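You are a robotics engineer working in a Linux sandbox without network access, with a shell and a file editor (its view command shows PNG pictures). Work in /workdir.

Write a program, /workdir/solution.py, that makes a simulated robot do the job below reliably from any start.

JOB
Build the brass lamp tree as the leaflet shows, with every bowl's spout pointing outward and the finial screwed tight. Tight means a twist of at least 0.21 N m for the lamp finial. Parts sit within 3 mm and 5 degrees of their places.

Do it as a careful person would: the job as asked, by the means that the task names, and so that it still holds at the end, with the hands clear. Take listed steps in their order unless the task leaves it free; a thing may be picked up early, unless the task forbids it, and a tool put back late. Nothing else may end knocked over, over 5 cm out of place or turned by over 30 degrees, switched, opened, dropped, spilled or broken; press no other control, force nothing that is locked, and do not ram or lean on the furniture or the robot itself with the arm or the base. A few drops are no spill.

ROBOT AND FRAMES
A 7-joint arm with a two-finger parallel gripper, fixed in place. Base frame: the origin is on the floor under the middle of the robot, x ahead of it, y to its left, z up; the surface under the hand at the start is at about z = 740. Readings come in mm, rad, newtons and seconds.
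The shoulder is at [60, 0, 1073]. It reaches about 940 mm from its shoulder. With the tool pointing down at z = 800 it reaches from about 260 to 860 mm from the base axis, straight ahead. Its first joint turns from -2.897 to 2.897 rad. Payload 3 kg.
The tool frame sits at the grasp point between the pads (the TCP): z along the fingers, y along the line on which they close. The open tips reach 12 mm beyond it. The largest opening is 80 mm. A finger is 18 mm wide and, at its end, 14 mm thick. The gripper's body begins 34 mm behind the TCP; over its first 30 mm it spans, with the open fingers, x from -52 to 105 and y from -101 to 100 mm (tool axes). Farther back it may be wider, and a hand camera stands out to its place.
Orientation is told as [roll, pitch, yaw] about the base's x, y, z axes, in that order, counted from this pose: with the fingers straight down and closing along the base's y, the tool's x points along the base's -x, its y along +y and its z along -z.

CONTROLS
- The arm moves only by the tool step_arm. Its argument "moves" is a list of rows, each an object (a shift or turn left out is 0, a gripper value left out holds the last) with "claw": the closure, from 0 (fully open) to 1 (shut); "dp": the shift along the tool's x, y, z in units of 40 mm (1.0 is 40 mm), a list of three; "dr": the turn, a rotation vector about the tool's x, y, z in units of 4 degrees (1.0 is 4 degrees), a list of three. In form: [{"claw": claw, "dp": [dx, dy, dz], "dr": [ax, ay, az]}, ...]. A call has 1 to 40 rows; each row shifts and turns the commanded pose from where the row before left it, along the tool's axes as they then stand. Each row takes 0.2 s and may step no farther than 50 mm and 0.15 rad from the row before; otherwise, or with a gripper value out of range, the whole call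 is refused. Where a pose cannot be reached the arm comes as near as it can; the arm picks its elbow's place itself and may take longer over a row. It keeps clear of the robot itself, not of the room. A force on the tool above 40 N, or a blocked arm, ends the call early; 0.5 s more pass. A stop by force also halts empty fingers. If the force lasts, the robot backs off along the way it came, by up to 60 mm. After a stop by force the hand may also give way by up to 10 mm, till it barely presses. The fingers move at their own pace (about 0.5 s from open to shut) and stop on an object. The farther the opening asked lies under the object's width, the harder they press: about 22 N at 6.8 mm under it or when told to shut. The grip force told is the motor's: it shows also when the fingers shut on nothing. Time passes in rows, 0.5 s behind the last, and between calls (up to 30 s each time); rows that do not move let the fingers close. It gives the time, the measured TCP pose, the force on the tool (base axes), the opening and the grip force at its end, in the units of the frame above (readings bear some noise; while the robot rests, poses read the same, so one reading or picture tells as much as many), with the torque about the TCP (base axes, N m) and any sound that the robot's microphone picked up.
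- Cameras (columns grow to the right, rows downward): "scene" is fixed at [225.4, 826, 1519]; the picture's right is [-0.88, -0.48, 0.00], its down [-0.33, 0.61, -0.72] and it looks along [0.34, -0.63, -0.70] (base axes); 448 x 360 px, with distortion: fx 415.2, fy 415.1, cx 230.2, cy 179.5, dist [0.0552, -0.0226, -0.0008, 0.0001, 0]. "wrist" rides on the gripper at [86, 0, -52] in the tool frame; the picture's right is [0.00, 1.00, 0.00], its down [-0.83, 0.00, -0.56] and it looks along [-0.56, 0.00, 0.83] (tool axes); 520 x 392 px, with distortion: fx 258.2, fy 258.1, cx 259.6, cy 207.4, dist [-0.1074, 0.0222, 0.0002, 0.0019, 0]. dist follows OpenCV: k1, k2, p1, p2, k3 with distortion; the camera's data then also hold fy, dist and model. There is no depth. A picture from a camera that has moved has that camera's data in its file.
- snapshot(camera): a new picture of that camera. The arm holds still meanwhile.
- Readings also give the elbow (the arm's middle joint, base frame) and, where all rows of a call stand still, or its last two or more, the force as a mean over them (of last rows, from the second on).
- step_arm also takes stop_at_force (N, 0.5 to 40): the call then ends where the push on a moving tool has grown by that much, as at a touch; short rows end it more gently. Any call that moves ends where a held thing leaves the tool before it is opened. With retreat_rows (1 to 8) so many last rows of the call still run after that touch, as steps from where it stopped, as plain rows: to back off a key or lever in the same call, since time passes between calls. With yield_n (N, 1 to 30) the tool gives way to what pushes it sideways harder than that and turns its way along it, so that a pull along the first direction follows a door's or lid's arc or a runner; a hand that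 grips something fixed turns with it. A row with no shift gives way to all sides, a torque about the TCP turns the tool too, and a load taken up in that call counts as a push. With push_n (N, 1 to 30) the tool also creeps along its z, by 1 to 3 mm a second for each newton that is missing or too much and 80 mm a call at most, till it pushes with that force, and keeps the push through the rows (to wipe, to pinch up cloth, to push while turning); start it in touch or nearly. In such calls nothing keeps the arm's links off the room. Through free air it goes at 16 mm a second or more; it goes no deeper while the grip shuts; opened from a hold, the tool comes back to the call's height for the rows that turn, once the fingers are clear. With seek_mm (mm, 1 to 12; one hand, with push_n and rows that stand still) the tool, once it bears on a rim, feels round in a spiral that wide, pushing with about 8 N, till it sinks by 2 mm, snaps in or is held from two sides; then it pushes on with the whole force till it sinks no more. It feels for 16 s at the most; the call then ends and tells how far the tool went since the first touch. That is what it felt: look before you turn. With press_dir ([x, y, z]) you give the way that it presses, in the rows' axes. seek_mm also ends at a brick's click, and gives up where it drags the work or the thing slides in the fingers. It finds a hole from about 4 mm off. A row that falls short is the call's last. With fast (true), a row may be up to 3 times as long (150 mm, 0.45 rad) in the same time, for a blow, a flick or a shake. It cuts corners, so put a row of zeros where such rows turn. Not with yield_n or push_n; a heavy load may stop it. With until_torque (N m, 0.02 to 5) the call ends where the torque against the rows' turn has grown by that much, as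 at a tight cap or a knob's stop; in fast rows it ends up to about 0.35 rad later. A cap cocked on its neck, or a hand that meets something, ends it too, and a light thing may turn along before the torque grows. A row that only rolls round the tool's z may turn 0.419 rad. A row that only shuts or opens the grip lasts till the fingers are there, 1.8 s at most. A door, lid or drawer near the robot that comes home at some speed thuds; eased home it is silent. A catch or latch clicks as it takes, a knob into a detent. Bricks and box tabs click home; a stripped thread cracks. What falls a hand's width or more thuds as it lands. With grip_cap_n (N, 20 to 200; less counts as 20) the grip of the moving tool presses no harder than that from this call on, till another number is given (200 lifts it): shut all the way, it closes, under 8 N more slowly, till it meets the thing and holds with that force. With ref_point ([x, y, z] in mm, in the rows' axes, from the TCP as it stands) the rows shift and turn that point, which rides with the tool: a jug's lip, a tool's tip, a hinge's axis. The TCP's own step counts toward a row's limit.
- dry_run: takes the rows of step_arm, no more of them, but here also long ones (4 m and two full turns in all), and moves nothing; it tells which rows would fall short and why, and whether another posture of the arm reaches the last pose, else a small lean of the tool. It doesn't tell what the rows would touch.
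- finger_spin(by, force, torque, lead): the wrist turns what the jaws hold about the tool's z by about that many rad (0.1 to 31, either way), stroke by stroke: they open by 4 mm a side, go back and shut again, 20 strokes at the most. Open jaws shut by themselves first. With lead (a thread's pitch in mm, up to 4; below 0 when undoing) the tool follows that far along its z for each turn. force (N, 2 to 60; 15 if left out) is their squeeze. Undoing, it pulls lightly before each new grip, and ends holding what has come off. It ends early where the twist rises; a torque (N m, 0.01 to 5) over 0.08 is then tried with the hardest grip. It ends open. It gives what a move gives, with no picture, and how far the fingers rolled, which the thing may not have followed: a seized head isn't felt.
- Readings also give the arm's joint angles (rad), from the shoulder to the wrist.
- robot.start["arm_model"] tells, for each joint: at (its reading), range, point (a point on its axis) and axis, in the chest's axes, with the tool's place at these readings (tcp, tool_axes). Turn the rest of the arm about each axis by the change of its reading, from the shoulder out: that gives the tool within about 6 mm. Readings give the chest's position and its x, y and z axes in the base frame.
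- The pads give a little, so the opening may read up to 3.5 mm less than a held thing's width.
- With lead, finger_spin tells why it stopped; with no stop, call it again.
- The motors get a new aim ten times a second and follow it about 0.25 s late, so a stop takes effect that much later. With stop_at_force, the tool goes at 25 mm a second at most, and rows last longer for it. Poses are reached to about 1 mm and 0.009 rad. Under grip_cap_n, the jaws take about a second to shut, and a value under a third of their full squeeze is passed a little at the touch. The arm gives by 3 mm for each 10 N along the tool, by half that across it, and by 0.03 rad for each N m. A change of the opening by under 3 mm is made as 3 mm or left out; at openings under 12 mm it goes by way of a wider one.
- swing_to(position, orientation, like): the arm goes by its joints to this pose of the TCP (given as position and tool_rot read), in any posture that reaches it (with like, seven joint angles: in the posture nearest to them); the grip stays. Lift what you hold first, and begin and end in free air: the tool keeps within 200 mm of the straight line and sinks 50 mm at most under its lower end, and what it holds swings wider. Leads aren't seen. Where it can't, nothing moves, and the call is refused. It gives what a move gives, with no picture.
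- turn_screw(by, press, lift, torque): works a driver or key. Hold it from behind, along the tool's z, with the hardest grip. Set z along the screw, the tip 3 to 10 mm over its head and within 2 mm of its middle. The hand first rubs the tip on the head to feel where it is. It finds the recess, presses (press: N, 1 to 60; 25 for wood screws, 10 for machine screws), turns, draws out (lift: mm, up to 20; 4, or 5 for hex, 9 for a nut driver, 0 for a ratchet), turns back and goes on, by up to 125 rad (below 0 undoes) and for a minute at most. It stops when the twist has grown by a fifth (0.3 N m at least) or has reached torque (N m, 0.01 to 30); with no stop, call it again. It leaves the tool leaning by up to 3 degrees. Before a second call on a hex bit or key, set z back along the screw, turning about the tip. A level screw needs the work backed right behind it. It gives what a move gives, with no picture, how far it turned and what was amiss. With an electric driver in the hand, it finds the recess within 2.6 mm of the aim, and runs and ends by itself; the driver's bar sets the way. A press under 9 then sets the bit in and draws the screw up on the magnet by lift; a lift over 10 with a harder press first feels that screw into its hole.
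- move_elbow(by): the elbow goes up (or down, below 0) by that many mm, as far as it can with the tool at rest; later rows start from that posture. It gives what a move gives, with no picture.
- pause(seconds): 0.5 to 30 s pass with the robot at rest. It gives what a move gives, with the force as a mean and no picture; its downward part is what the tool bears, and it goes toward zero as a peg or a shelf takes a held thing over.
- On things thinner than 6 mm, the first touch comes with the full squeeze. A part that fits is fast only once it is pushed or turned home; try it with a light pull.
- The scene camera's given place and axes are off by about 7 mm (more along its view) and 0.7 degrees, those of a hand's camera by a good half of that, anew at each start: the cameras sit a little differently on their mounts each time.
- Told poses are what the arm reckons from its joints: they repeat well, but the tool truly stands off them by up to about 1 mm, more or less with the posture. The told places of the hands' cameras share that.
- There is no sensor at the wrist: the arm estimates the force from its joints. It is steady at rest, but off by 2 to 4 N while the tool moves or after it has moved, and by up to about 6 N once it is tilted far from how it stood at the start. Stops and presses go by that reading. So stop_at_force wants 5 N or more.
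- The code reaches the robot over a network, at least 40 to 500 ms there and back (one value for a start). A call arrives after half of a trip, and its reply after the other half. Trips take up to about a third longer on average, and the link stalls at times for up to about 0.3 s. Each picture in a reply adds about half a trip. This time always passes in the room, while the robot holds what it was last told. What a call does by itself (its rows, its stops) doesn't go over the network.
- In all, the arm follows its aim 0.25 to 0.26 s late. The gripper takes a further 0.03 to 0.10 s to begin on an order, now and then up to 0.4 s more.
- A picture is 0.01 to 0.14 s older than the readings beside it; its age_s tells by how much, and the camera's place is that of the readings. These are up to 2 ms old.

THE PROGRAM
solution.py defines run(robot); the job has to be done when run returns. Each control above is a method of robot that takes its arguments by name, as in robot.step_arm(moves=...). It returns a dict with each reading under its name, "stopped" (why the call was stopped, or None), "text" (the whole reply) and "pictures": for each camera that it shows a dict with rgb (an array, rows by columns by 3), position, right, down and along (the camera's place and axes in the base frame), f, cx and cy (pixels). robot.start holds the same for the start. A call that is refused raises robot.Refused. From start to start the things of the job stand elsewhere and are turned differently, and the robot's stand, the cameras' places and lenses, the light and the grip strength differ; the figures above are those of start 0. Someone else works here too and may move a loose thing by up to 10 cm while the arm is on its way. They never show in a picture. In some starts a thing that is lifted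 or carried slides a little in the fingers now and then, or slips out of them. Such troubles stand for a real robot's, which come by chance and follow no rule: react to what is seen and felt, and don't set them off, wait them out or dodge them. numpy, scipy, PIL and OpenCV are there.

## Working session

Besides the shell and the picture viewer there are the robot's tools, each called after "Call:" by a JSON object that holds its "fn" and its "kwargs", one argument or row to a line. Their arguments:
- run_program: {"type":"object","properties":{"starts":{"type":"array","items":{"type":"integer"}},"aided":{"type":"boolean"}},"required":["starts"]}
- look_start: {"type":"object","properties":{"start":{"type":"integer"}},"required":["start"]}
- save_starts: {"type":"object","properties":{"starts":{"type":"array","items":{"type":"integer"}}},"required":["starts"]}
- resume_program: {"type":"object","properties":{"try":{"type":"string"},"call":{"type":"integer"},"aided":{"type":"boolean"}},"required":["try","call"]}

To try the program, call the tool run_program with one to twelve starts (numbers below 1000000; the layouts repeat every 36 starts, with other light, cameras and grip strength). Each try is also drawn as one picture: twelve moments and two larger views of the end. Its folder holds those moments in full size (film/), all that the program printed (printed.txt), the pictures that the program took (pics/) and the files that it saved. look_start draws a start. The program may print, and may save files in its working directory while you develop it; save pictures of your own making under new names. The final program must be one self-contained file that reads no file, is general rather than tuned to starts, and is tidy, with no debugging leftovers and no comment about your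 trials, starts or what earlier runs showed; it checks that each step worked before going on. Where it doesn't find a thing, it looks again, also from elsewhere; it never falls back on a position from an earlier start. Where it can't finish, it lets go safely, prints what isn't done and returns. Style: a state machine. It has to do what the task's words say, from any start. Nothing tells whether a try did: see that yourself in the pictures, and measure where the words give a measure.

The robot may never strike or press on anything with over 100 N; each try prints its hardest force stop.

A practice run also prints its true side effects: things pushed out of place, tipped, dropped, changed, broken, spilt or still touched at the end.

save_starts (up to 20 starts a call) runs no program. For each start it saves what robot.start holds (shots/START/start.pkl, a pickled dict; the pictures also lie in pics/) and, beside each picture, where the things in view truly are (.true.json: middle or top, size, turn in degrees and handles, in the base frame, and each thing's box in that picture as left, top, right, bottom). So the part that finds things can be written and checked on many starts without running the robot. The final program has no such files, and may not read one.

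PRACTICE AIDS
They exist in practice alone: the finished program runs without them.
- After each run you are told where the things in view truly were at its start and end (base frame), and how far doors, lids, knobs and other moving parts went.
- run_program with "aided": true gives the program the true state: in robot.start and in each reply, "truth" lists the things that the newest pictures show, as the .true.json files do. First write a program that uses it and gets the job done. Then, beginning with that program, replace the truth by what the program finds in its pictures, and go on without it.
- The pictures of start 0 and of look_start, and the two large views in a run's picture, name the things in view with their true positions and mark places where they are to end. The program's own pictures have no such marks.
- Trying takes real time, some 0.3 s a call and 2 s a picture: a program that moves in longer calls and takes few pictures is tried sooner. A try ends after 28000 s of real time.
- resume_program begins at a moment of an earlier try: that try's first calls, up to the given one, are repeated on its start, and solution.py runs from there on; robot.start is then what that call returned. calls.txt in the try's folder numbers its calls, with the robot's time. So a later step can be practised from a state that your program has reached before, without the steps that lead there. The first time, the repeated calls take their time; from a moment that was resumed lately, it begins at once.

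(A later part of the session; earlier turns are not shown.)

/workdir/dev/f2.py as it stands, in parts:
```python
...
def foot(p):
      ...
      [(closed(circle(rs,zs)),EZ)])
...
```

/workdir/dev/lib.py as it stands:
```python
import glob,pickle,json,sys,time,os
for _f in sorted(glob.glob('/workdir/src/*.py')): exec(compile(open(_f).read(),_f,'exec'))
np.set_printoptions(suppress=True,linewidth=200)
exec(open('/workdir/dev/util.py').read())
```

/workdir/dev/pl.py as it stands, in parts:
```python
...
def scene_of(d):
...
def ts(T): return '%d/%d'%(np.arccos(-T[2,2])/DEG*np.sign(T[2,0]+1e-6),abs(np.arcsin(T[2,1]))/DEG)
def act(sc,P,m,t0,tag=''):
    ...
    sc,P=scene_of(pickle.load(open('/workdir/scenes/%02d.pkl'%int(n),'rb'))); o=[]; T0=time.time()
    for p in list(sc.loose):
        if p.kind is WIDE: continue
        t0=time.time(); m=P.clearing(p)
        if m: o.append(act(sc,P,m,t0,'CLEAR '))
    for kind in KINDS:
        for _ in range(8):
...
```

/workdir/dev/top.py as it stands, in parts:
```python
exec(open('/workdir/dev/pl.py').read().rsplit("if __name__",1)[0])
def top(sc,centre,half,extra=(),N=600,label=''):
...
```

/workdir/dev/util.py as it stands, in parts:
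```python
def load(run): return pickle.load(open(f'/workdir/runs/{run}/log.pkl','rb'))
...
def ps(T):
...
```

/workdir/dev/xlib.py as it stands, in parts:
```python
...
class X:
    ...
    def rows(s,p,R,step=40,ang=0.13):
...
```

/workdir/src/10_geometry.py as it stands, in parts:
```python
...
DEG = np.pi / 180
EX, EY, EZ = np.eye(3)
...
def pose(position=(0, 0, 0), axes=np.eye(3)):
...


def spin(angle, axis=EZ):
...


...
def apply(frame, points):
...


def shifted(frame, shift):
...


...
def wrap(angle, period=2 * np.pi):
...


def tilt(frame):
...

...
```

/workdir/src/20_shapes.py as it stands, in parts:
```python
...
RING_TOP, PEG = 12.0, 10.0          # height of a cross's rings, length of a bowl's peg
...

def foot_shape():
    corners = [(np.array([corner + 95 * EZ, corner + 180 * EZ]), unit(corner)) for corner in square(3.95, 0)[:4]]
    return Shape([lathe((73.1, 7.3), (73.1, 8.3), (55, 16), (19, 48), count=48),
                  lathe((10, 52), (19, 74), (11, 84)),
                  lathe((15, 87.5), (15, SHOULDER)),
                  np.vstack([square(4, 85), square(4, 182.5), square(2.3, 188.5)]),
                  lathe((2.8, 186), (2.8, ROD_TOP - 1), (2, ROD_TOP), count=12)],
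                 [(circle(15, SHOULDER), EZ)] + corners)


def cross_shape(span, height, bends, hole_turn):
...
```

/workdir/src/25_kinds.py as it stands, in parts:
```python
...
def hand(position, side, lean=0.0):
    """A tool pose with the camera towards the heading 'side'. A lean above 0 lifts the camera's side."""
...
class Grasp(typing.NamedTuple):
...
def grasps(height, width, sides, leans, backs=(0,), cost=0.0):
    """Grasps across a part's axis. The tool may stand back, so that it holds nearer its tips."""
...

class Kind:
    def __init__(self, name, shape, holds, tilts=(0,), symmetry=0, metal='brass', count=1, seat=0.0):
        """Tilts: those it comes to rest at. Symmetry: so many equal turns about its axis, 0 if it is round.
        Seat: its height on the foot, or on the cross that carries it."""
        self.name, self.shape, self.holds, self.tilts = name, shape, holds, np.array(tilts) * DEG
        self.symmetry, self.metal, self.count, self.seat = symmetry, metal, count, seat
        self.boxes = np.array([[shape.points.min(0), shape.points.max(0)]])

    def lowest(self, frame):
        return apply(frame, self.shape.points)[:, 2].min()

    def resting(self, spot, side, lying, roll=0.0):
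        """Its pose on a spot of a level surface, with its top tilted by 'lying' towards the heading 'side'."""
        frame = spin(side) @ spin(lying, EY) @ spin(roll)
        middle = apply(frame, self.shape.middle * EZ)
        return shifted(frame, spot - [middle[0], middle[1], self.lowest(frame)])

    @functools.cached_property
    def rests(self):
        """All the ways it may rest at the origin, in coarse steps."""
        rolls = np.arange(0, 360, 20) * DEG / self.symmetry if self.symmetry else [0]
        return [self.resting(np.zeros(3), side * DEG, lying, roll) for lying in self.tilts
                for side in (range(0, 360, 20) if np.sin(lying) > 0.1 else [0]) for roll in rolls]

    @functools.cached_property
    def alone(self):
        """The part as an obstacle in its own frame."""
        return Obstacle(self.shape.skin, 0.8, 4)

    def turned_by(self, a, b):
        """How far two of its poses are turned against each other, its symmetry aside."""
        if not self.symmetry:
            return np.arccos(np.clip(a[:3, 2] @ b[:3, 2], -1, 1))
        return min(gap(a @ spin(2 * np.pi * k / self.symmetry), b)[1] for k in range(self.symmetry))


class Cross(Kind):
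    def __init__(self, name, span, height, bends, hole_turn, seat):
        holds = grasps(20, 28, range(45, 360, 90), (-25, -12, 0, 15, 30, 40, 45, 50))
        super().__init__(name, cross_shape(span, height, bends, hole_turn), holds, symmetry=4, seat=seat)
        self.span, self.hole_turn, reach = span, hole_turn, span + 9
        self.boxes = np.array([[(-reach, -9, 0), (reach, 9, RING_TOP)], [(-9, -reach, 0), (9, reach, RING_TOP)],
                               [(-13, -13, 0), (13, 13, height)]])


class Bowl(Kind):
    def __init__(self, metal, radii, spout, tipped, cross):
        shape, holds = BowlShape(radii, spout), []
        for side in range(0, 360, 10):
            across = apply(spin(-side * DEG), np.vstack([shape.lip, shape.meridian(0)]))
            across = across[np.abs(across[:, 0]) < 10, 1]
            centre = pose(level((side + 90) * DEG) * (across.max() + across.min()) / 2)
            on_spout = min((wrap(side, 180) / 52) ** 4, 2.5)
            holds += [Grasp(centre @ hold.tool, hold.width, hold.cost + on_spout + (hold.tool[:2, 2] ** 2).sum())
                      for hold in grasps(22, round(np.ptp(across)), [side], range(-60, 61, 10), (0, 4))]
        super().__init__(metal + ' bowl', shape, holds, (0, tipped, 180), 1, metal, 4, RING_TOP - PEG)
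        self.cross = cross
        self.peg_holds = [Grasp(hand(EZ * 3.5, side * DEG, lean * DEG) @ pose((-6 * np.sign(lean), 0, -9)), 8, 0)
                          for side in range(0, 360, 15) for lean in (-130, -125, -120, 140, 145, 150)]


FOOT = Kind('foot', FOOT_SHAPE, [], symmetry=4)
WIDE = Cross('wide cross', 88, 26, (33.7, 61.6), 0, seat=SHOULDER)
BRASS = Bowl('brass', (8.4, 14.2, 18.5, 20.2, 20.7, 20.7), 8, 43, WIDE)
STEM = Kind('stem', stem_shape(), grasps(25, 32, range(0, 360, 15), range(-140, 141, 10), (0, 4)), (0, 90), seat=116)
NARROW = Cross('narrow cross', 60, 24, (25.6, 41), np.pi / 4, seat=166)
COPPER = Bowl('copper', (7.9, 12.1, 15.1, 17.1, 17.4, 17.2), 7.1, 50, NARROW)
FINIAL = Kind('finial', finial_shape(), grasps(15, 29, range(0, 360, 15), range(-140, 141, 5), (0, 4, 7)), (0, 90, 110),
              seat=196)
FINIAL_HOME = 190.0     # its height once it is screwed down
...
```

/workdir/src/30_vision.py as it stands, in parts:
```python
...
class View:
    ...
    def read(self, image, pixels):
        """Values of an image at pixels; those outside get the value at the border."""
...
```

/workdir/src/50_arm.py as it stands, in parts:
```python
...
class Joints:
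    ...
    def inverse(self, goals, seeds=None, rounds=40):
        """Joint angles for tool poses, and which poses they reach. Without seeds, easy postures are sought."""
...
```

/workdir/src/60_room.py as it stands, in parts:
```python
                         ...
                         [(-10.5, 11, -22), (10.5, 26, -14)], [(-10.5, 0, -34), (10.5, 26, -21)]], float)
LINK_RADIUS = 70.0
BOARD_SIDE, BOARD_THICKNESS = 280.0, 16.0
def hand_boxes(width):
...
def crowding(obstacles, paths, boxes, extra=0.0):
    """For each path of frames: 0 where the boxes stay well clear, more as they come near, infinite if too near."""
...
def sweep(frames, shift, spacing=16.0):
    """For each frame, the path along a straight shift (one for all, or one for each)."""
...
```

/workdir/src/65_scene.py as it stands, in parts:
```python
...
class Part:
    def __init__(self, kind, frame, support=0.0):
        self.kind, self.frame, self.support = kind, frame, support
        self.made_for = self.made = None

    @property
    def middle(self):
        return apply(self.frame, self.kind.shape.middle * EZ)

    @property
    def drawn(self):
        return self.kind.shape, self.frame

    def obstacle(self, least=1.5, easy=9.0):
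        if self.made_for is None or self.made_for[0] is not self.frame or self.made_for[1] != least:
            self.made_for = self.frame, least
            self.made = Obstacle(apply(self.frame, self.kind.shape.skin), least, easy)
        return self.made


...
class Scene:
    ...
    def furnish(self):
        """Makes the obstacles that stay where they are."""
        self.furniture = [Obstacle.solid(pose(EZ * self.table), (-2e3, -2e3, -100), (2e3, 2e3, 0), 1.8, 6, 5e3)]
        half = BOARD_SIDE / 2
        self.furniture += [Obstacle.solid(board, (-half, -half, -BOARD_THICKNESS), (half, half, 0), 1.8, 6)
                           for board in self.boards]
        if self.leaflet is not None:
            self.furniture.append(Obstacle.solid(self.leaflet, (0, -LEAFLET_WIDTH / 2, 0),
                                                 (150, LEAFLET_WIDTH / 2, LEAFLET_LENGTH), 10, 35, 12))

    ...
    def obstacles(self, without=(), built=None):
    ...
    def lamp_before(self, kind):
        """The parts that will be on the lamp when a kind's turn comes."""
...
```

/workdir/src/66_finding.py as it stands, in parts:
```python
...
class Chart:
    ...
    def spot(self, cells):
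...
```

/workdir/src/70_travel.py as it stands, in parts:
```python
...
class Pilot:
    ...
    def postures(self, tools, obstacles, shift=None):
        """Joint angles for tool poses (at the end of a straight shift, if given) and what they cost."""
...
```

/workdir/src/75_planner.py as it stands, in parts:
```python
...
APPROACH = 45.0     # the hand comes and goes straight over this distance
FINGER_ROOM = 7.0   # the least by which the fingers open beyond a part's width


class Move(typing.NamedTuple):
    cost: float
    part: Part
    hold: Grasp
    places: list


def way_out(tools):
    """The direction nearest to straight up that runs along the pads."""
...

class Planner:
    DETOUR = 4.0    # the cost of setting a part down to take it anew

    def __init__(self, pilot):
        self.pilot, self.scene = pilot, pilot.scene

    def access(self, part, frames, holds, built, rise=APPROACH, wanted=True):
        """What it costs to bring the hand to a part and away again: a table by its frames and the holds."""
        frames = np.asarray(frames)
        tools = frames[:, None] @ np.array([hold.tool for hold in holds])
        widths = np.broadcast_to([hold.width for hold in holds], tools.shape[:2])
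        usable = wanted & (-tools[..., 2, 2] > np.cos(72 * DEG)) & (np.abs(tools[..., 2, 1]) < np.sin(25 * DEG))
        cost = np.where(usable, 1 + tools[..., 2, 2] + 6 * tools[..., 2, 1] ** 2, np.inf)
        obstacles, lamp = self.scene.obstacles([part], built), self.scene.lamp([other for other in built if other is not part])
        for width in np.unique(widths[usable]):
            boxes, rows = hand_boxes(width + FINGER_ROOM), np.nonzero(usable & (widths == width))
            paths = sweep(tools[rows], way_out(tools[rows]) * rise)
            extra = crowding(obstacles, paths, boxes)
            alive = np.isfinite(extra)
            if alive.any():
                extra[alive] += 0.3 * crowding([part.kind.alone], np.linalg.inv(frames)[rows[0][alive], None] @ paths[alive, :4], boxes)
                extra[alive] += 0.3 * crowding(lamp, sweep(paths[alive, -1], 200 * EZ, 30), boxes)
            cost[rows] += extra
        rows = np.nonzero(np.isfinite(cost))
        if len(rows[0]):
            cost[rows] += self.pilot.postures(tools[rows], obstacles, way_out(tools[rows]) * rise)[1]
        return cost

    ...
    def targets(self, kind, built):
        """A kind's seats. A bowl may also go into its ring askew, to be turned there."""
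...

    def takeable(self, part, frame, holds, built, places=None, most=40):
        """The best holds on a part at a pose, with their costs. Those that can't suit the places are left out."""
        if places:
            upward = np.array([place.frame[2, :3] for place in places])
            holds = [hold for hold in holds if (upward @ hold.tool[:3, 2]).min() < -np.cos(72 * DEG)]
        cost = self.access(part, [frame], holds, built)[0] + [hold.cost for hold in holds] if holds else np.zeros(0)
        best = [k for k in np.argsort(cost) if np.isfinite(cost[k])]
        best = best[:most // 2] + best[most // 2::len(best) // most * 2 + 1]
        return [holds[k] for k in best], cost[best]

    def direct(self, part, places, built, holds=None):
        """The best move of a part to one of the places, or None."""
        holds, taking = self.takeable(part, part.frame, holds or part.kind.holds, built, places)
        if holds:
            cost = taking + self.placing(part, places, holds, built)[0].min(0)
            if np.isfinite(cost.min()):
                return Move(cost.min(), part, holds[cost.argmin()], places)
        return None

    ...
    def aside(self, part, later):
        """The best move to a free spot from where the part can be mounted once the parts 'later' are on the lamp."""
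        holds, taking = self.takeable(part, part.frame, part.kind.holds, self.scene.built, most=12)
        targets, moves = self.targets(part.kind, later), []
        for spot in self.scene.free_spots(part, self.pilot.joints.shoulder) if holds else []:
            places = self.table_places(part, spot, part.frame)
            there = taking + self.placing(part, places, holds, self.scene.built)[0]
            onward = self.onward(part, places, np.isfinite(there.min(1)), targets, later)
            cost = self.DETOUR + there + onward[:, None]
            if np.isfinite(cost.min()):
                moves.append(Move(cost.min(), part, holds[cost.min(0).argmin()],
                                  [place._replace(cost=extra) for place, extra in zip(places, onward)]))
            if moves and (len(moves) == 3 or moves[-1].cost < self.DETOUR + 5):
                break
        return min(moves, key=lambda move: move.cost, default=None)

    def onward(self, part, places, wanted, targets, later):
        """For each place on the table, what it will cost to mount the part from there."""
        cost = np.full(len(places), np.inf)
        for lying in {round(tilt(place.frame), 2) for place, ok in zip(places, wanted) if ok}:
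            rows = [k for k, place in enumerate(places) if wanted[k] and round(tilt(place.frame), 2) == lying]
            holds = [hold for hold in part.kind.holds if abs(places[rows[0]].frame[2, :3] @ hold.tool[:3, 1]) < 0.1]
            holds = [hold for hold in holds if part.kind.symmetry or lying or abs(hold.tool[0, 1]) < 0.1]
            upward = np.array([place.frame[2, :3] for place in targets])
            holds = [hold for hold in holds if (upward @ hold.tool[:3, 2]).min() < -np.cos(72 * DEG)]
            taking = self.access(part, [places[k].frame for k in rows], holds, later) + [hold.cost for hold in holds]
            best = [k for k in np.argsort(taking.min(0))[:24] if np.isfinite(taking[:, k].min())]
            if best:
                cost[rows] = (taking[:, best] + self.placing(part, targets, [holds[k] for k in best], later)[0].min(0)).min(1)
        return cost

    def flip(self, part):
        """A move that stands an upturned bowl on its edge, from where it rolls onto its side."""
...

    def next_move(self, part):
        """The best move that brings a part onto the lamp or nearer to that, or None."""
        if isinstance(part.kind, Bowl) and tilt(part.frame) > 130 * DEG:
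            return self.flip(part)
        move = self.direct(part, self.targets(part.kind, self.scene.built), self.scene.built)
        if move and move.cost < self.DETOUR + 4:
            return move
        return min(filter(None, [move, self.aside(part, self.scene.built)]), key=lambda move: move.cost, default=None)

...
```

View /workdir/v/a.png

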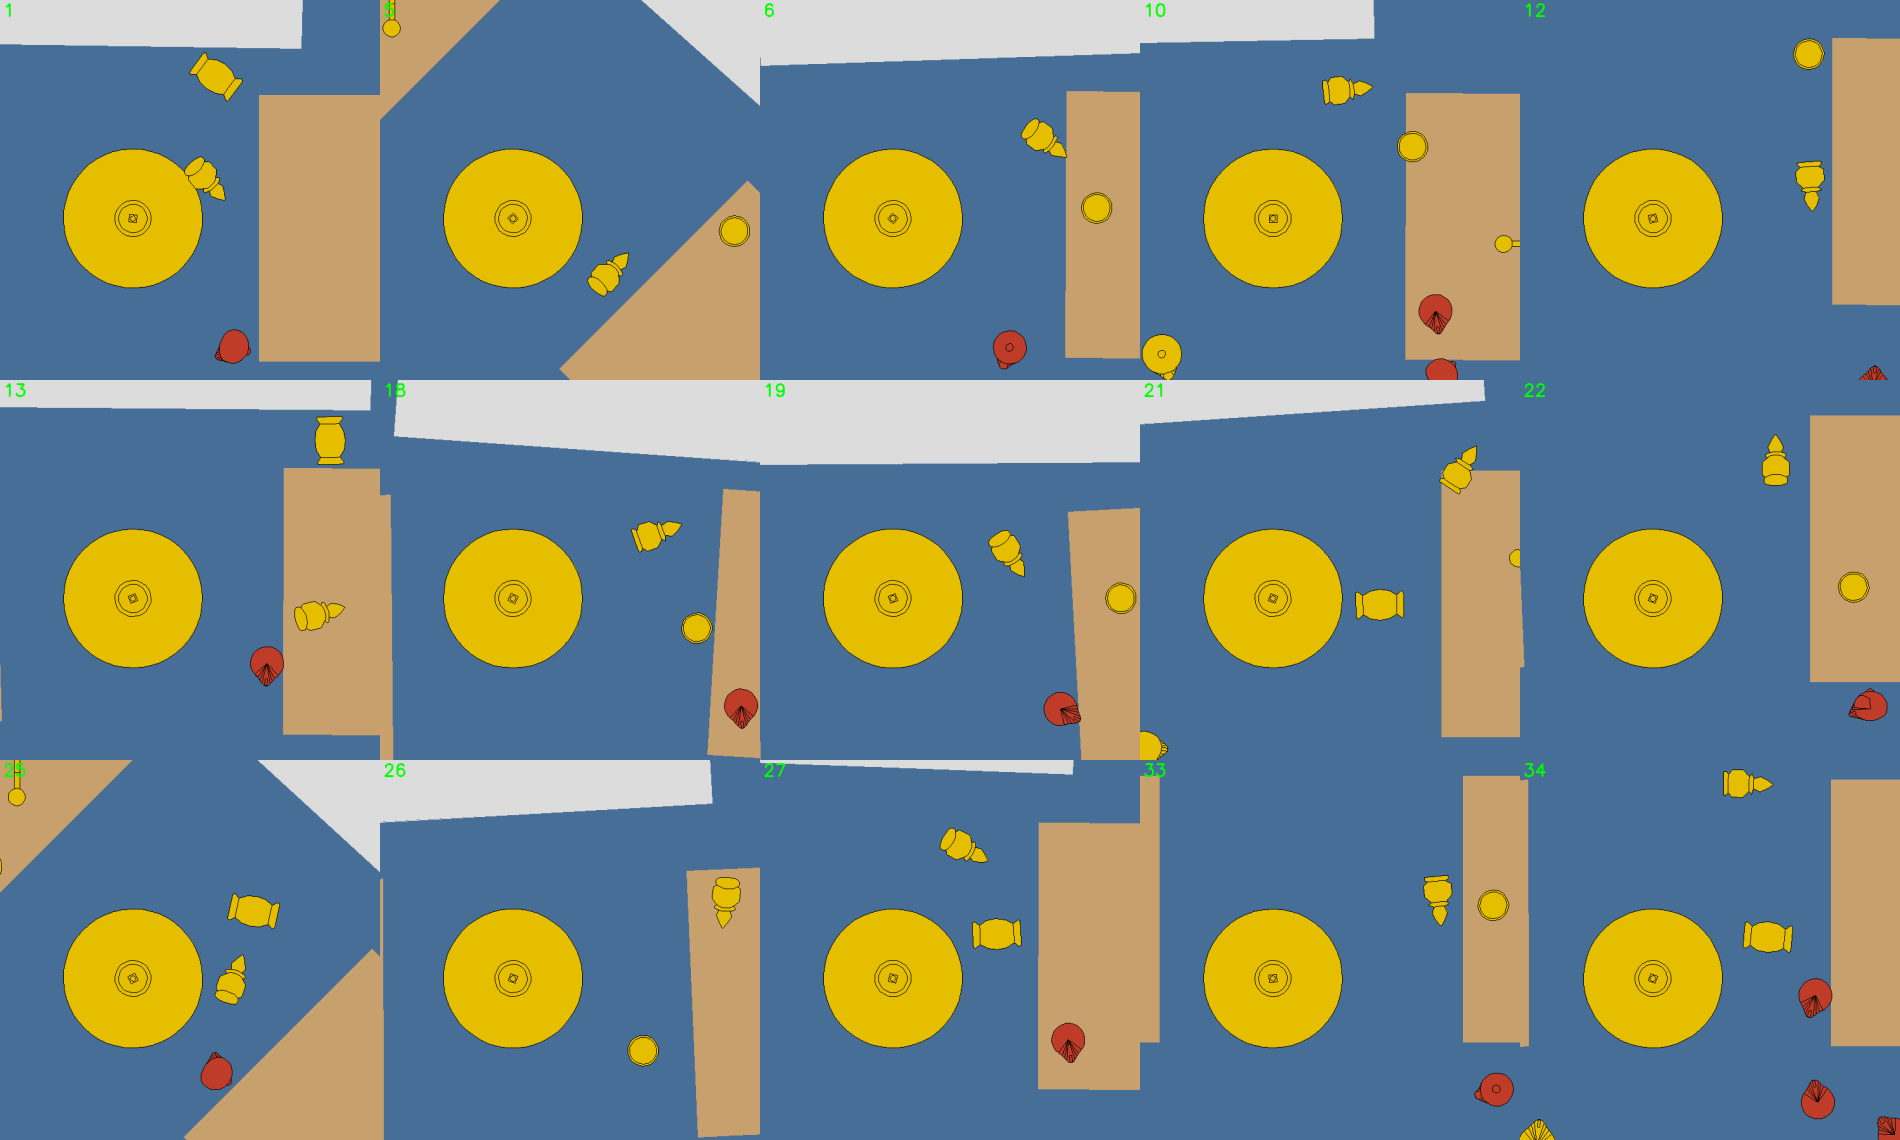

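```bash
cd /workdir; python - <<'E'
p='src/20_shapes.py'; s=open(p).read()
a=s.index('    @functools.cached_property\n    def skin'); b=s.index('def foot_shape')
s=s[:a]+'''    @functools.cache
    def skin(self, spacing=4.0):
        """Points spread over the surface."""
        spread = []
        for piece in self.pieces:
            points = self.points[piece]
            for a, b, c in points[ConvexHull(points).simplices]:
                count = int(np.linalg.norm([b - a, c - a, c - b], axis=1).max() / (0.75 * spacing)) + 1
                u, v = np.mgrid[:count + 1, :count + 1].reshape(2, -1, 1) / count
                spread.append((a + u * (b - a) + v * (c - a))[(u + v)[:, 0] <= 1])
        spread = np.vstack(spread)
        spread = spread[np.argsort(-np.linalg.norm(spread - self.middle, axis=1))]
        return spread[np.unique(np.round(spread / spacing), axis=0, return_index=True)[1]]


'''+s[b:]
open(p,'w').write(s)
p='src/65_scene.py'; s=open(p).read(); s=s.replace('shape.skin)','shape.skin())'); open(p,'w').write(s)
p='src/25_kinds.py'; s=open(p).read(); s=s.replace('shape.skin,','shape.skin(),')
s=s.replace('''class Kind:
    def __init__(self, name, shape, holds, tilts=(0,),''','''def pinch(shape, tool):
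    """The grasp that the pads get on a shape from a tool pose. It costs the more, the more it relies on friction."""
    points = apply(inverse(tool), shape.skin(1.2))
    beyond = np.maximum(np.abs(points[:, 0]) - 8, np.abs(points[:, 2] - 2) - 8.5)
    between_pads, around = points[beyond < 0], points[beyond < 3]
    if not len(between_pads):
        return Grasp(tool, 0, np.inf)
    low, high = between_pads[:, 1].min(), between_pads[:, 1].max()
    left, right = between_pads[between_pads[:, 1] < low + 0.4], between_pads[between_pads[:, 1] > high - 0.4]
    askew = np.linalg.norm(left[:, None, ::2] - right[:, ::2], axis=2).min() / (high - low + 1)
    slope = max(around[:, 1].max() - high, low - around[:, 1].min()) / 3
    return Grasp(tool @ pose(EY * (high + low) / 2), np.ceil((high - low) / 2 - 0.3) * 2, (askew / 0.2) ** 2 + (slope / 0.5) ** 2)


class Kind:
    def __init__(self, name, shape, holds, waist, tilts=(0,),''')
s=s.replace('''"""Tilts: those it comes to rest at. Symmetry: so many equal turns about its axis, 0 if it is round.
        Seat: its height on the foot, or on the cross that carries it."""''','''"""Waist: the height at which it is best held. Tilts: those it comes to rest at. Symmetry: so many equal
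        turns about its axis, 0 if it is round. Seat: its height on the foot, or on the cross that carries it."""''')
s=s.replace("self.symmetry, self.metal, self.count, self.seat = symmetry, metal, count, seat","self.waist, self.symmetry, self.metal, self.count, self.seat = waist, symmetry, metal, count, seat")
s=s.replace('''    def turned_by(''','''    def pinches(self, frame):
        """Grasps from above at any angle to its axis: good enough to take it out of a tight spot."""
        waist = apply(frame, EZ * self.waist)
        holds = [pinch(self.shape, inverse(frame) @ hand(waist, side * DEG, lean * DEG) @ spin(roll * DEG, EX) @ pose(-EZ * back))
                 for side in range(0, 360, 12) for lean in (-25, 0, 20, 38) for roll in (-14, 0, 14) for back in (1, 4, 7)]
        return [hold._replace(cost=hold.cost + 2) for hold in holds if hold.cost < 2.5]

    def turned_by(''')
s=s.replace('''        holds = grasps(20, 28, range(45, 360, 90), (-25, -12, 0, 15, 30, 40, 45, 50))
        super().__init__(name, cross_shape(span, height, bends, hole_turn), holds, symmetry=4, seat=seat)''','''        leans = (-25, -12, 0, 15, 30, 40, 45, 50, 55)
        holds = grasps(20, 28, range(45, 360, 90), leans) + grasps(height + 1, 26, range(0, 360, 15), leans, cost=1.2)
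        super().__init__(name, cross_shape(span, height, bends, hole_turn), holds, height - 4, symmetry=4, seat=seat)''')
a=s.index('        for side in range(0, 360, 10):\n            across'); b=s.index("        self.cross = cross")
s=s[:a]+'''        for side in range(0, 360, 10):
            upright, on_spout = pinch(shape, hand(EZ * 22, side * DEG)), min((wrap(side, 180) / 52) ** 4, 2.5)
            holds += [Grasp(shifted(hold.tool, upright.tool[:3, 3]), hold.width, hold.cost + on_spout + (hold.tool[:2, 2] ** 2).sum())
                      for hold in grasps(0, upright.width, [side], range(-60, 61, 10), (0, 4))]
        super().__init__(metal + ' bowl', shape, holds, 22, (0, tipped, 180), 1, metal, 4, RING_TOP - PEG)
'''+s[b:]
s=s.replace("FOOT_SHAPE, [], symmetry","FOOT_SHAPE, [], 0, symmetry").replace("(0, 4)), (0, 90), seat","(0, 4)), 25, (0, 90), seat").replace("(0, 4, 7)), (0, 90, 110),\n              seat","(0, 4, 7)),\n              15, (0, 90, 110), seat")
open(p,'w').write(s)

p='src/75_planner.py'; s=open(p).read()
s=s.replace("FINGER_ROOM = 7.0","FINGER_ROOM = 5.0")
s=s.replace('''        holds, taking = self.takeable(part, part.frame, part.kind.holds, self.scene.built, most=12)
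''','''        holds, taking = self.any_holds(part)
''')
s=s.replace('''    def takeable(self, part, frame, holds, built, places=None, most=40):''','''    def takeable(self, part, holds, built, places=None, most=40):''').replace("self.access(part, [frame], holds, built)[0]","self.access(part, [part.frame], holds, built)[0]").replace("The best holds on a part at a pose,","The best holds on a part,").replace("self.takeable(part, part.frame, holds or","self.takeable(part, holds or")
s=s.replace('''        if places:
            upward = np.array([place.frame[2, :3] for place in places])
            holds = [hold for hold in holds if (upward @ hold.tool[:3, 2]).min() < -np.cos(72 * DEG)]
''','''        holds = suited(holds, places) if places else holds
''')
s=s.replace('''            holds = [hold for hold in part.kind.holds if abs(places[rows[0]].frame[2, :3] @ hold.tool[:3, 1]) < 0.1]
            holds = [hold for hold in holds if part.kind.symmetry or lying or abs(hold.tool[0, 1]) < 0.1]
            upward = np.array([place.frame[2, :3] for place in targets])
            holds = [hold for hold in holds if (upward @ hold.tool[:3, 2]).min() < -np.cos(72 * DEG)]
''','''            up = places[rows[0]].frame[2, :3]
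            holds = [hold for hold in suited(suited(part.kind.holds, targets), [places[rows[0]]]) if abs(up @ hold.tool[:3, 1]) < 0.1]
            holds = sorted(holds, key=lambda hold: hold.cost + up @ hold.tool[:3, 2])[:60]
''')
s=s.replace('''class Planner:''','''def suited(holds, places):
    """The holds with which the hand comes from above at one of the places."""
    upward = np.array([place.frame[2, :3] for place in places])
    return [hold for hold in holds if (upward @ hold.tool[:3, 2]).min() < -np.cos(MOST_LEAN)]


class Planner:''')
s=s.replace("np.cos(72 * DEG)","np.cos(MOST_LEAN)").replace("\n\nclass Move(","MOST_LEAN = 72 * DEG\n\n\nclass Move(")
s=s.replace('''    def direct(''','''    def any_holds(self, part):
        """The best holds with which a part can be lifted at all, with their costs."""
        holds, cost = self.takeable(part, part.kind.holds, self.scene.built, most=12)
        if holds and cost[0] < 3 or isinstance(part.kind, Cross):
            return holds, cost
        return self.takeable(part, holds + part.kind.pinches(part.frame), self.scene.built, most=12)

    def direct(''')
open(p,'w').write(s)
E
cat > dev/why.py <<'E'
exec(open('/workdir/dev/top.py').read().rsplit("if __name__",1)[0])
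def why(sc,P,p,holds):
    tools=p.frame@np.array([h.tool for h in holds]); ok=(-tools[:,2,2]>np.cos(MOST_LEAN))&(np.abs(tools[:,2,1])<np.sin(25*DEG)); o=['n %d'%ok.sum()]
    obs=sc.obstacles([p]); names=['table']+['board']*len(sc.boards)+['leaf','foot']+[q.kind.name[:2] for q in sc.built+sc.loose if q is not p]
    W=np.array([h.width for h in holds])
    for n,ob in list(zip(names,obs))+[('self',p.obstacle(.8,4))]:
        k=ok.sum()
        for w in np.unique(W[ok]):
            r=np.flatnonzero(ok&(W==w)); ok[r]=np.isfinite(crowding([ob],sweep(tools[r],way_out(tools[r])*45),hand_boxes(w+FINGER_ROOM)))
        if ok.sum()<k: o.append('%s %d'%(n,ok.sum()))
    if ok.any():
        q,rr=P.pilot.joints.inverse(tools[ok]); o.append('ik %d'%rr.sum()); o.append('post %d'%np.isfinite(P.pilot.postures(tools[ok],obs,way_out(tools[ok])*45)[1]).sum())
    return ' '.join(o)
if __name__=='__main__':
  for n in sys.argv[1:]:
    sc,P=scene_of(pickle.load(open('/workdir/scenes/%02d.pkl'%int(n),'rb')))
    for p in sc.loose:
        if isinstance(p.kind,Bowl) and tilt(p.frame)>2.3: continue
        h,c=P.any_holds(p)
        if not h: print(n,p.kind.name,ps(p.frame),'|',why(sc,P,p,p.kind.holds),'|',why(sc,P,p,p.kind.pinches(p.frame)))
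        elif c[0]>3: print(n,p.kind.name,'%d ok %.1f own %.1f'%(tilt(p.frame)/DEG,c[0],h[0].cost),ts(p.frame@h[0].tool),'axis angle %d'%(np.arcsin(abs(h[0].tool[2,1]))/DEG),'w',h[0].width)
E
export OMP_NUM_THREADS=1; time (python dev/why.py 1 5 6 10 12 13 18 19 > /tmp/o0 & python dev/why.py 21 22 25 26 27 33 34 >/tmp/o1; wait); cat /tmp/o0 /tmp/o1
```

```text
1 finial 109 ok 4.8 own 4.2 38/0 axis angle 67 w 50.0
1 stem [778.1 -34.3 755.6 yaw -126.6 tilt 89.9@-127] | n 156 table 24 board 21 leaf 0 | n 890 table 310 board 296 leaf 14 foot 9 fi 6 ik 6 post 0
5 finial 109 ok 3.7 own 3.4 0/0 axis angle 66 w 52.0
10 copper bowl 48 ok 4.5 own 3.4 20/0 axis angle 47 w 36.0
10 finial 91 ok 4.1 own 2.9 20/0 axis angle 72 w 52.0
25 stem 89 ok 3.1 own 2.5 38/0 axis angle 53 w 56.0
real	0m46.542s
user	1m27.539s
sys	0m1.233s
```

```bash
cd /workdir; python - <<'E'
p='src/65_scene.py'; s=open(p).read(); s=s.replace('LEAFLET_LENGTH), 10, 35, 12))','LEAFLET_LENGTH), 7, 35, 12))'); open(p,'w').write(s)
p='src/75_planner.py'; s=open(p).read()
a=s.index('    def next_move(')
s=s[:a]+'''    def making_room(self, part):
        """A move that takes a neighbour out of the way of a part, or None."""
        near = [other for other in self.scene.loose if other is not part and np.linalg.norm(other.middle - part.middle) < 200]
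        for other in sorted(near, key=lambda other: np.linalg.norm(other.middle - part.middle))[:3]:
            self.scene.loose.remove(other)
            helps = self.flip(part) if part.upturned else self.any_holds(part)[0]
            self.scene.loose.append(other)
            move = helps and self.aside(other, self.scene.lamp_before(other.kind))
            if move:
                return move
        return None

    def next_move(self, part):
        """The best move that brings a part onto the lamp or nearer to that, or None."""
        move = None if part.upturned else self.direct(part, self.targets(part.kind, self.scene.built), self.scene.built)
        if move and move.cost < self.DETOUR + 4:
            return move
        moves = filter(None, [move, self.aside(part, self.scene.built)])
        return min(moves, key=lambda move: move.cost, default=None) or self.making_room(part)

    def clearing(self, part):
        """A move that takes a part away from where the growing lamp would hem it in, or None if there is no need."""
        if np.linalg.norm((part.middle - self.scene.foot.middle)[:2]) > 260:
            return None
        later = self.scene.lamp_before(part.kind)
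        stay = None if part.upturned else self.direct(part, self.targets(part.kind, later), later)
        if stay and stay.cost < self.DETOUR + 3:
            return None
        move = self.aside(part, later)
        if stay:
            return move if move and move.cost < stay.cost + 1 else None
        return move or self.making_room(part)


'''
s=s.replace('''        holds, taking = self.any_holds(part)
        targets,''','''        if part.upturned:
            return self.flip(part)
        holds, taking = self.any_holds(part)
        targets,''')
open(p,'w').write(s)
p='src/65_scene.py'; s=open(p).read()
s=s.replace('''    def obstacle(self''','''    @property
    def upturned(self):
        return isinstance(self.kind, Bowl) and tilt(self.frame) > 130 * DEG

    def obstacle(self''')
open(p,'w').write(s)
p='dev/pl.py'; s=open(p).read()
s=s.replace('''    for p in list(sc.loose):
        if p.kind is WIDE: continue
        t0=time.time(); m=P.clearing(p)
        if m: o.append(act(sc,P,m,t0,'CLEAR '))
''','''    todo=sorted([p for p in sc.loose if p.kind is not WIDE],key=lambda p:np.linalg.norm(p.middle-sc.foot.middle))
    while todo:
        t0=time.time(); m=P.clearing(todo[0])
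        if m: o.append(act(sc,P,m,t0,'CLEAR '))
        if not m or m.part is todo[0]: todo.pop(0)
''')
open(p,'w').write(s)
E
export OMP_NUM_THREADS=1; time (python dev/pl.py 1 6 10 12 13 18 19 21 > /tmp/o0 & python dev/pl.py 5 22 25 26 27 33 34 >/tmp/o1; wait); cat /tmp/o0 /tmp/o1
```

```text
1 [17s] CLEAR fi(109):11.0 38/0>38/0 TABLE 5s | CLEAR co(50):6.2 20/3>-30/0 TABLE 3s | wi(0):2.6 49/0>50/0 sl6 1s | **FAIL stem [778.1 -34.3 755.6 yaw -126.6 tilt 89.9@-127]** | na(13):0.9 4/4>-11/0 1s | co(48):4.3 -9/3>40/0 0s | fi(110):1.8 50/0>-59/0 0s
6 [15s] CLEAR fi(107):8.7 20/0>23/0 TABLE 1s | CLEAR co(179):10.1 60/0>-27/0 TABLE 1s | wi(0):2.8 50/0>50/0 sl6 1s | st(0):1.5 50/0>50/0 1s | na(15):0.7 15/4>0/0 0s | fi(110):1.8 50/0>-59/0 1s
10 [17s] CLEAR fi(92):8.7 19/0>19/1 TABLE 2s | CLEAR br(180):10.3 -34/0>53/0 TABLE 1s | CLEAR co(50):8.7 19/0>19/0 TABLE 1s | wi(0):3.5 54/0>55/0 sl6 1s | st(0):1.5 49/0>50/0 1s | na(0):0.7 0/0>0/0 1s | co(49):10.7 20/0>19/1 TABLE 2s | fi(90):1.5 35/0>-54/0 1s
5 [33s] CLEAR fi(109):10.0 0/0>0/0 TABLE 5s | CLEAR co(178):10.0 60/2>-27/0 TABLE 2s | wi(0):4.0 50/0>50/0 sl6 1s | br(0):6.7 19/0>19/0 TABLE 4s | st(0):1.6 50/0>50/0 2s | na(0):1.0 15/0>14/0 1s | fi(110):1.9 50/0>-59/0 1s
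22 [14s] CLEAR fi(108):6.7 3/0>4/0 TABLE 1s | wi(9):2.9 48/9>50/0 sl6 1s | st(0):1.6 50/0>50/0 1s | na(11):0.9 -10/3>0/0 1s | co(49):5.1 -9/2>40/0 0s | fi(110):1.8 50/0>-59/0 0s
25 [20s] CLEAR fi(109):10.0 14/14>15/14 TABLE 2s | CLEAR co(48):5.8 18/4>-29/0 TABLE 3s | CLEAR st(90):8.8 38/0>38/0 TABLE 2s | wi(0):2.9 50/0>50/0 sl6 1s | st(90):1.4 20/0>-70/0 0s | na(0):1.1 -25/0>-25/0 0s | fi(110):1.9 50/0>-59/0 1s
26 [13s] wi(0):2.8 49/0>50/0 sl6 1s | st(0):2.0 50/0>50/0 1s | na(0):2.7 30/0>29/0 0s | fi(109):2.3 43/0>-65/0 0s
27 [14s] CLEAR fi(108):7.5 32/0>34/0 TABLE 1s | wi(0):2.8 49/0>50/0 sl6 1s | st(90):2.4 30/0>-59/0 0s | na(0):0.7 0/0>0/0 1s | fi(110):1.9 50/0>-59/0 0s
33 [16s] CLEAR fi(90):8.0 20/0>20/0 TABLE 3s | wi(0):2.8 50/0>50/0 sl6 1s | st(0):1.6 50/0>50/0 1s | na(0):0.9 14/0>15/0 0s | co(178):10.2 -35/2>53/0 TABLE 1s | fi(90):1.6 35/0>-55/0 1s
34 [15s] CLEAR fi(89):7.8 0/0>0/0 TABLE 2s | wi(0):2.8 50/0>50/0 sl6 1s | st(90):1.9 29/0>-59/0 0s | na(0):0.7 0/0>0/0 0s | co(0):4.1 -9/0>-10/0 1s | fi(90):1.5 35/0>-55/0 1s/workdir/dev/pl.py:8: RuntimeWarning: invalid value encountered in arccos
  def ts(T): return '%d/%d'%(np.arccos(-T[2,2])/DEG*np.sign(T[2,0]+1e-6),abs(np.arcsin(T[2,1]))/DEG)
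Traceback (most recent call last):
  File "/workdir/dev/pl.py", line 25, in <module>
    if m: o.append(act(sc,P,m,t0,'CLEAR '))
                   ~~~^^^^^^^^^^^^^^^^^^^^
  File "/workdir/dev/pl.py", line 11, in act
    s='%s%s(%d):%.1f %s>%s%s%s %.0fs'%(tag,p.kind.name[:2],tilt(p.frame)/DEG+.5,m.cost,ts(p.frame@m.hold.tool),ts(pl.frame@m.hold.tool),' sl%d'%sl[k,0] if sl[k,0] else '',(' askew' if pl.cost else '') if pl.base else ' TABLE',time.time()-t0)
                                                                                       ~~^^^^^^^^^^^^^^^^^^^^^
  File "/workdir/dev/pl.py", line 8, in ts
    def ts(T): return '%d/%d'%(np.arccos(-T[2,2])/DEG*np.sign(T[2,0]+1e-6),abs(np.arcsin(T[2,1]))/DEG)
                      ~~~~~~~^~~~~~~~~~~~~~~~~~~~~~~~~~~~~~~~~~~~~~~~~~~~~~~~~~~~~~~~~~~~~~~~~~~~~~~~~
ValueError: cannot convert float NaN to integer

real	2m5.614s
user	2m54.989s
sys	0m1.414s
```

```bash
cd /workdir; sed -i 's/np.arccos(-T\[2,2\])/np.arccos(min(1,-T[2,2]))/' dev/pl.py; sed -i 's/LINK_RADIUS = 70.0/LINK_RADIUS = 62.0/' src/60_room.py
python - <<'E'
p='src/25_kinds.py'; s=open(p).read()
s=s.replace("for side in range(0, 360, 12) for lean in (-25, 0, 20, 38) for roll in (-14, 0, 14) for back in (1, 4, 7)]","for side in range(0, 360, 10) for lean in range(-25, 46, 10) for roll in range(-20, 21, 10) for back in (1, 4, 7)]")
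open(p,'w').write(s)
E
export OMP_NUM_THREADS=1; time (python dev/pl.py 1 12 13 > /tmp/o0 & python dev/pl.py 18 19 21 >/tmp/o1; wait); cat /tmp/o0 /tmp/o1
```

```text
1 [21s] CLEAR fi(109):10.7 35/0>35/0 TABLE 5s | CLEAR st(90):9.7 25/0>25/0 TABLE 4s | CLEAR co(50):6.2 20/3>-30/0 TABLE 3s | wi(0):2.6 49/0>50/0 sl6 1s | st(90):1.3 20/0>-70/0 0s | na(13):0.9 4/4>-11/0 1s | co(48):4.3 -9/3>40/0 0s | fi(110):1.8 50/0>-59/0 0s
12 [17s] CLEAR fi(89):7.6 4/0>5/0 TABLE 3s | wi(0):2.9 50/0>50/0 sl6 1s | st(0):2.2 40/0>40/0 1s | na(0):0.7 0/0>0/0 1s | co(177):10.3 56/2>-32/0 TABLE 1s | fi(90):1.5 35/0>-54/0 1s
13 [10s] wi(0):2.6 49/0>50/0 sl6 1s | st(90):1.8 30/0>-59/0 0s | na(0):0.7 0/0>0/0 1s | co(0):3.9 -9/0>-10/0 0s | fi(108):1.9 48/0>-59/0 0s
18 [18s] CLEAR fi(89):7.2 10/0>10/0 TABLE 2s | wi(0):3.3 50/0>50/0 1s | st(0):3.2 39/0>40/0 sl12 3s | na(12):2.8 42/9>50/0 1s | fi(90):1.7 45/0>-45/0 1s
19 [19s] CLEAR fi(109):6.8 -14/0>-14/0 TABLE 1s | wi(0):3.3 50/0>50/0 sl6 1s | br(41):6.9 -11/9>33/7 TABLE 4s | st(0):1.7 50/0>50/0 2s | na(0):0.7 0/0>0/0 1s | fi(110):1.8 50/0>-59/0 0s
21 [15s] CLEAR st(90):6.0 19/0>20/0 TABLE 1s | CLEAR fi(88):6.0 -6/0>-4/0 TABLE 2s | wi(0):2.6 49/0>50/0 sl6 1s | br(42):5.5 -3/3>40/0 askew 1s | st(90):1.4 20/0>-70/0 0s | na(0):0.7 0/0>0/0 1s | fi(90):1.5 40/0>-50/0 1s
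real	0m54.068s
user	1m40.730s
sys	0m0.969s
```

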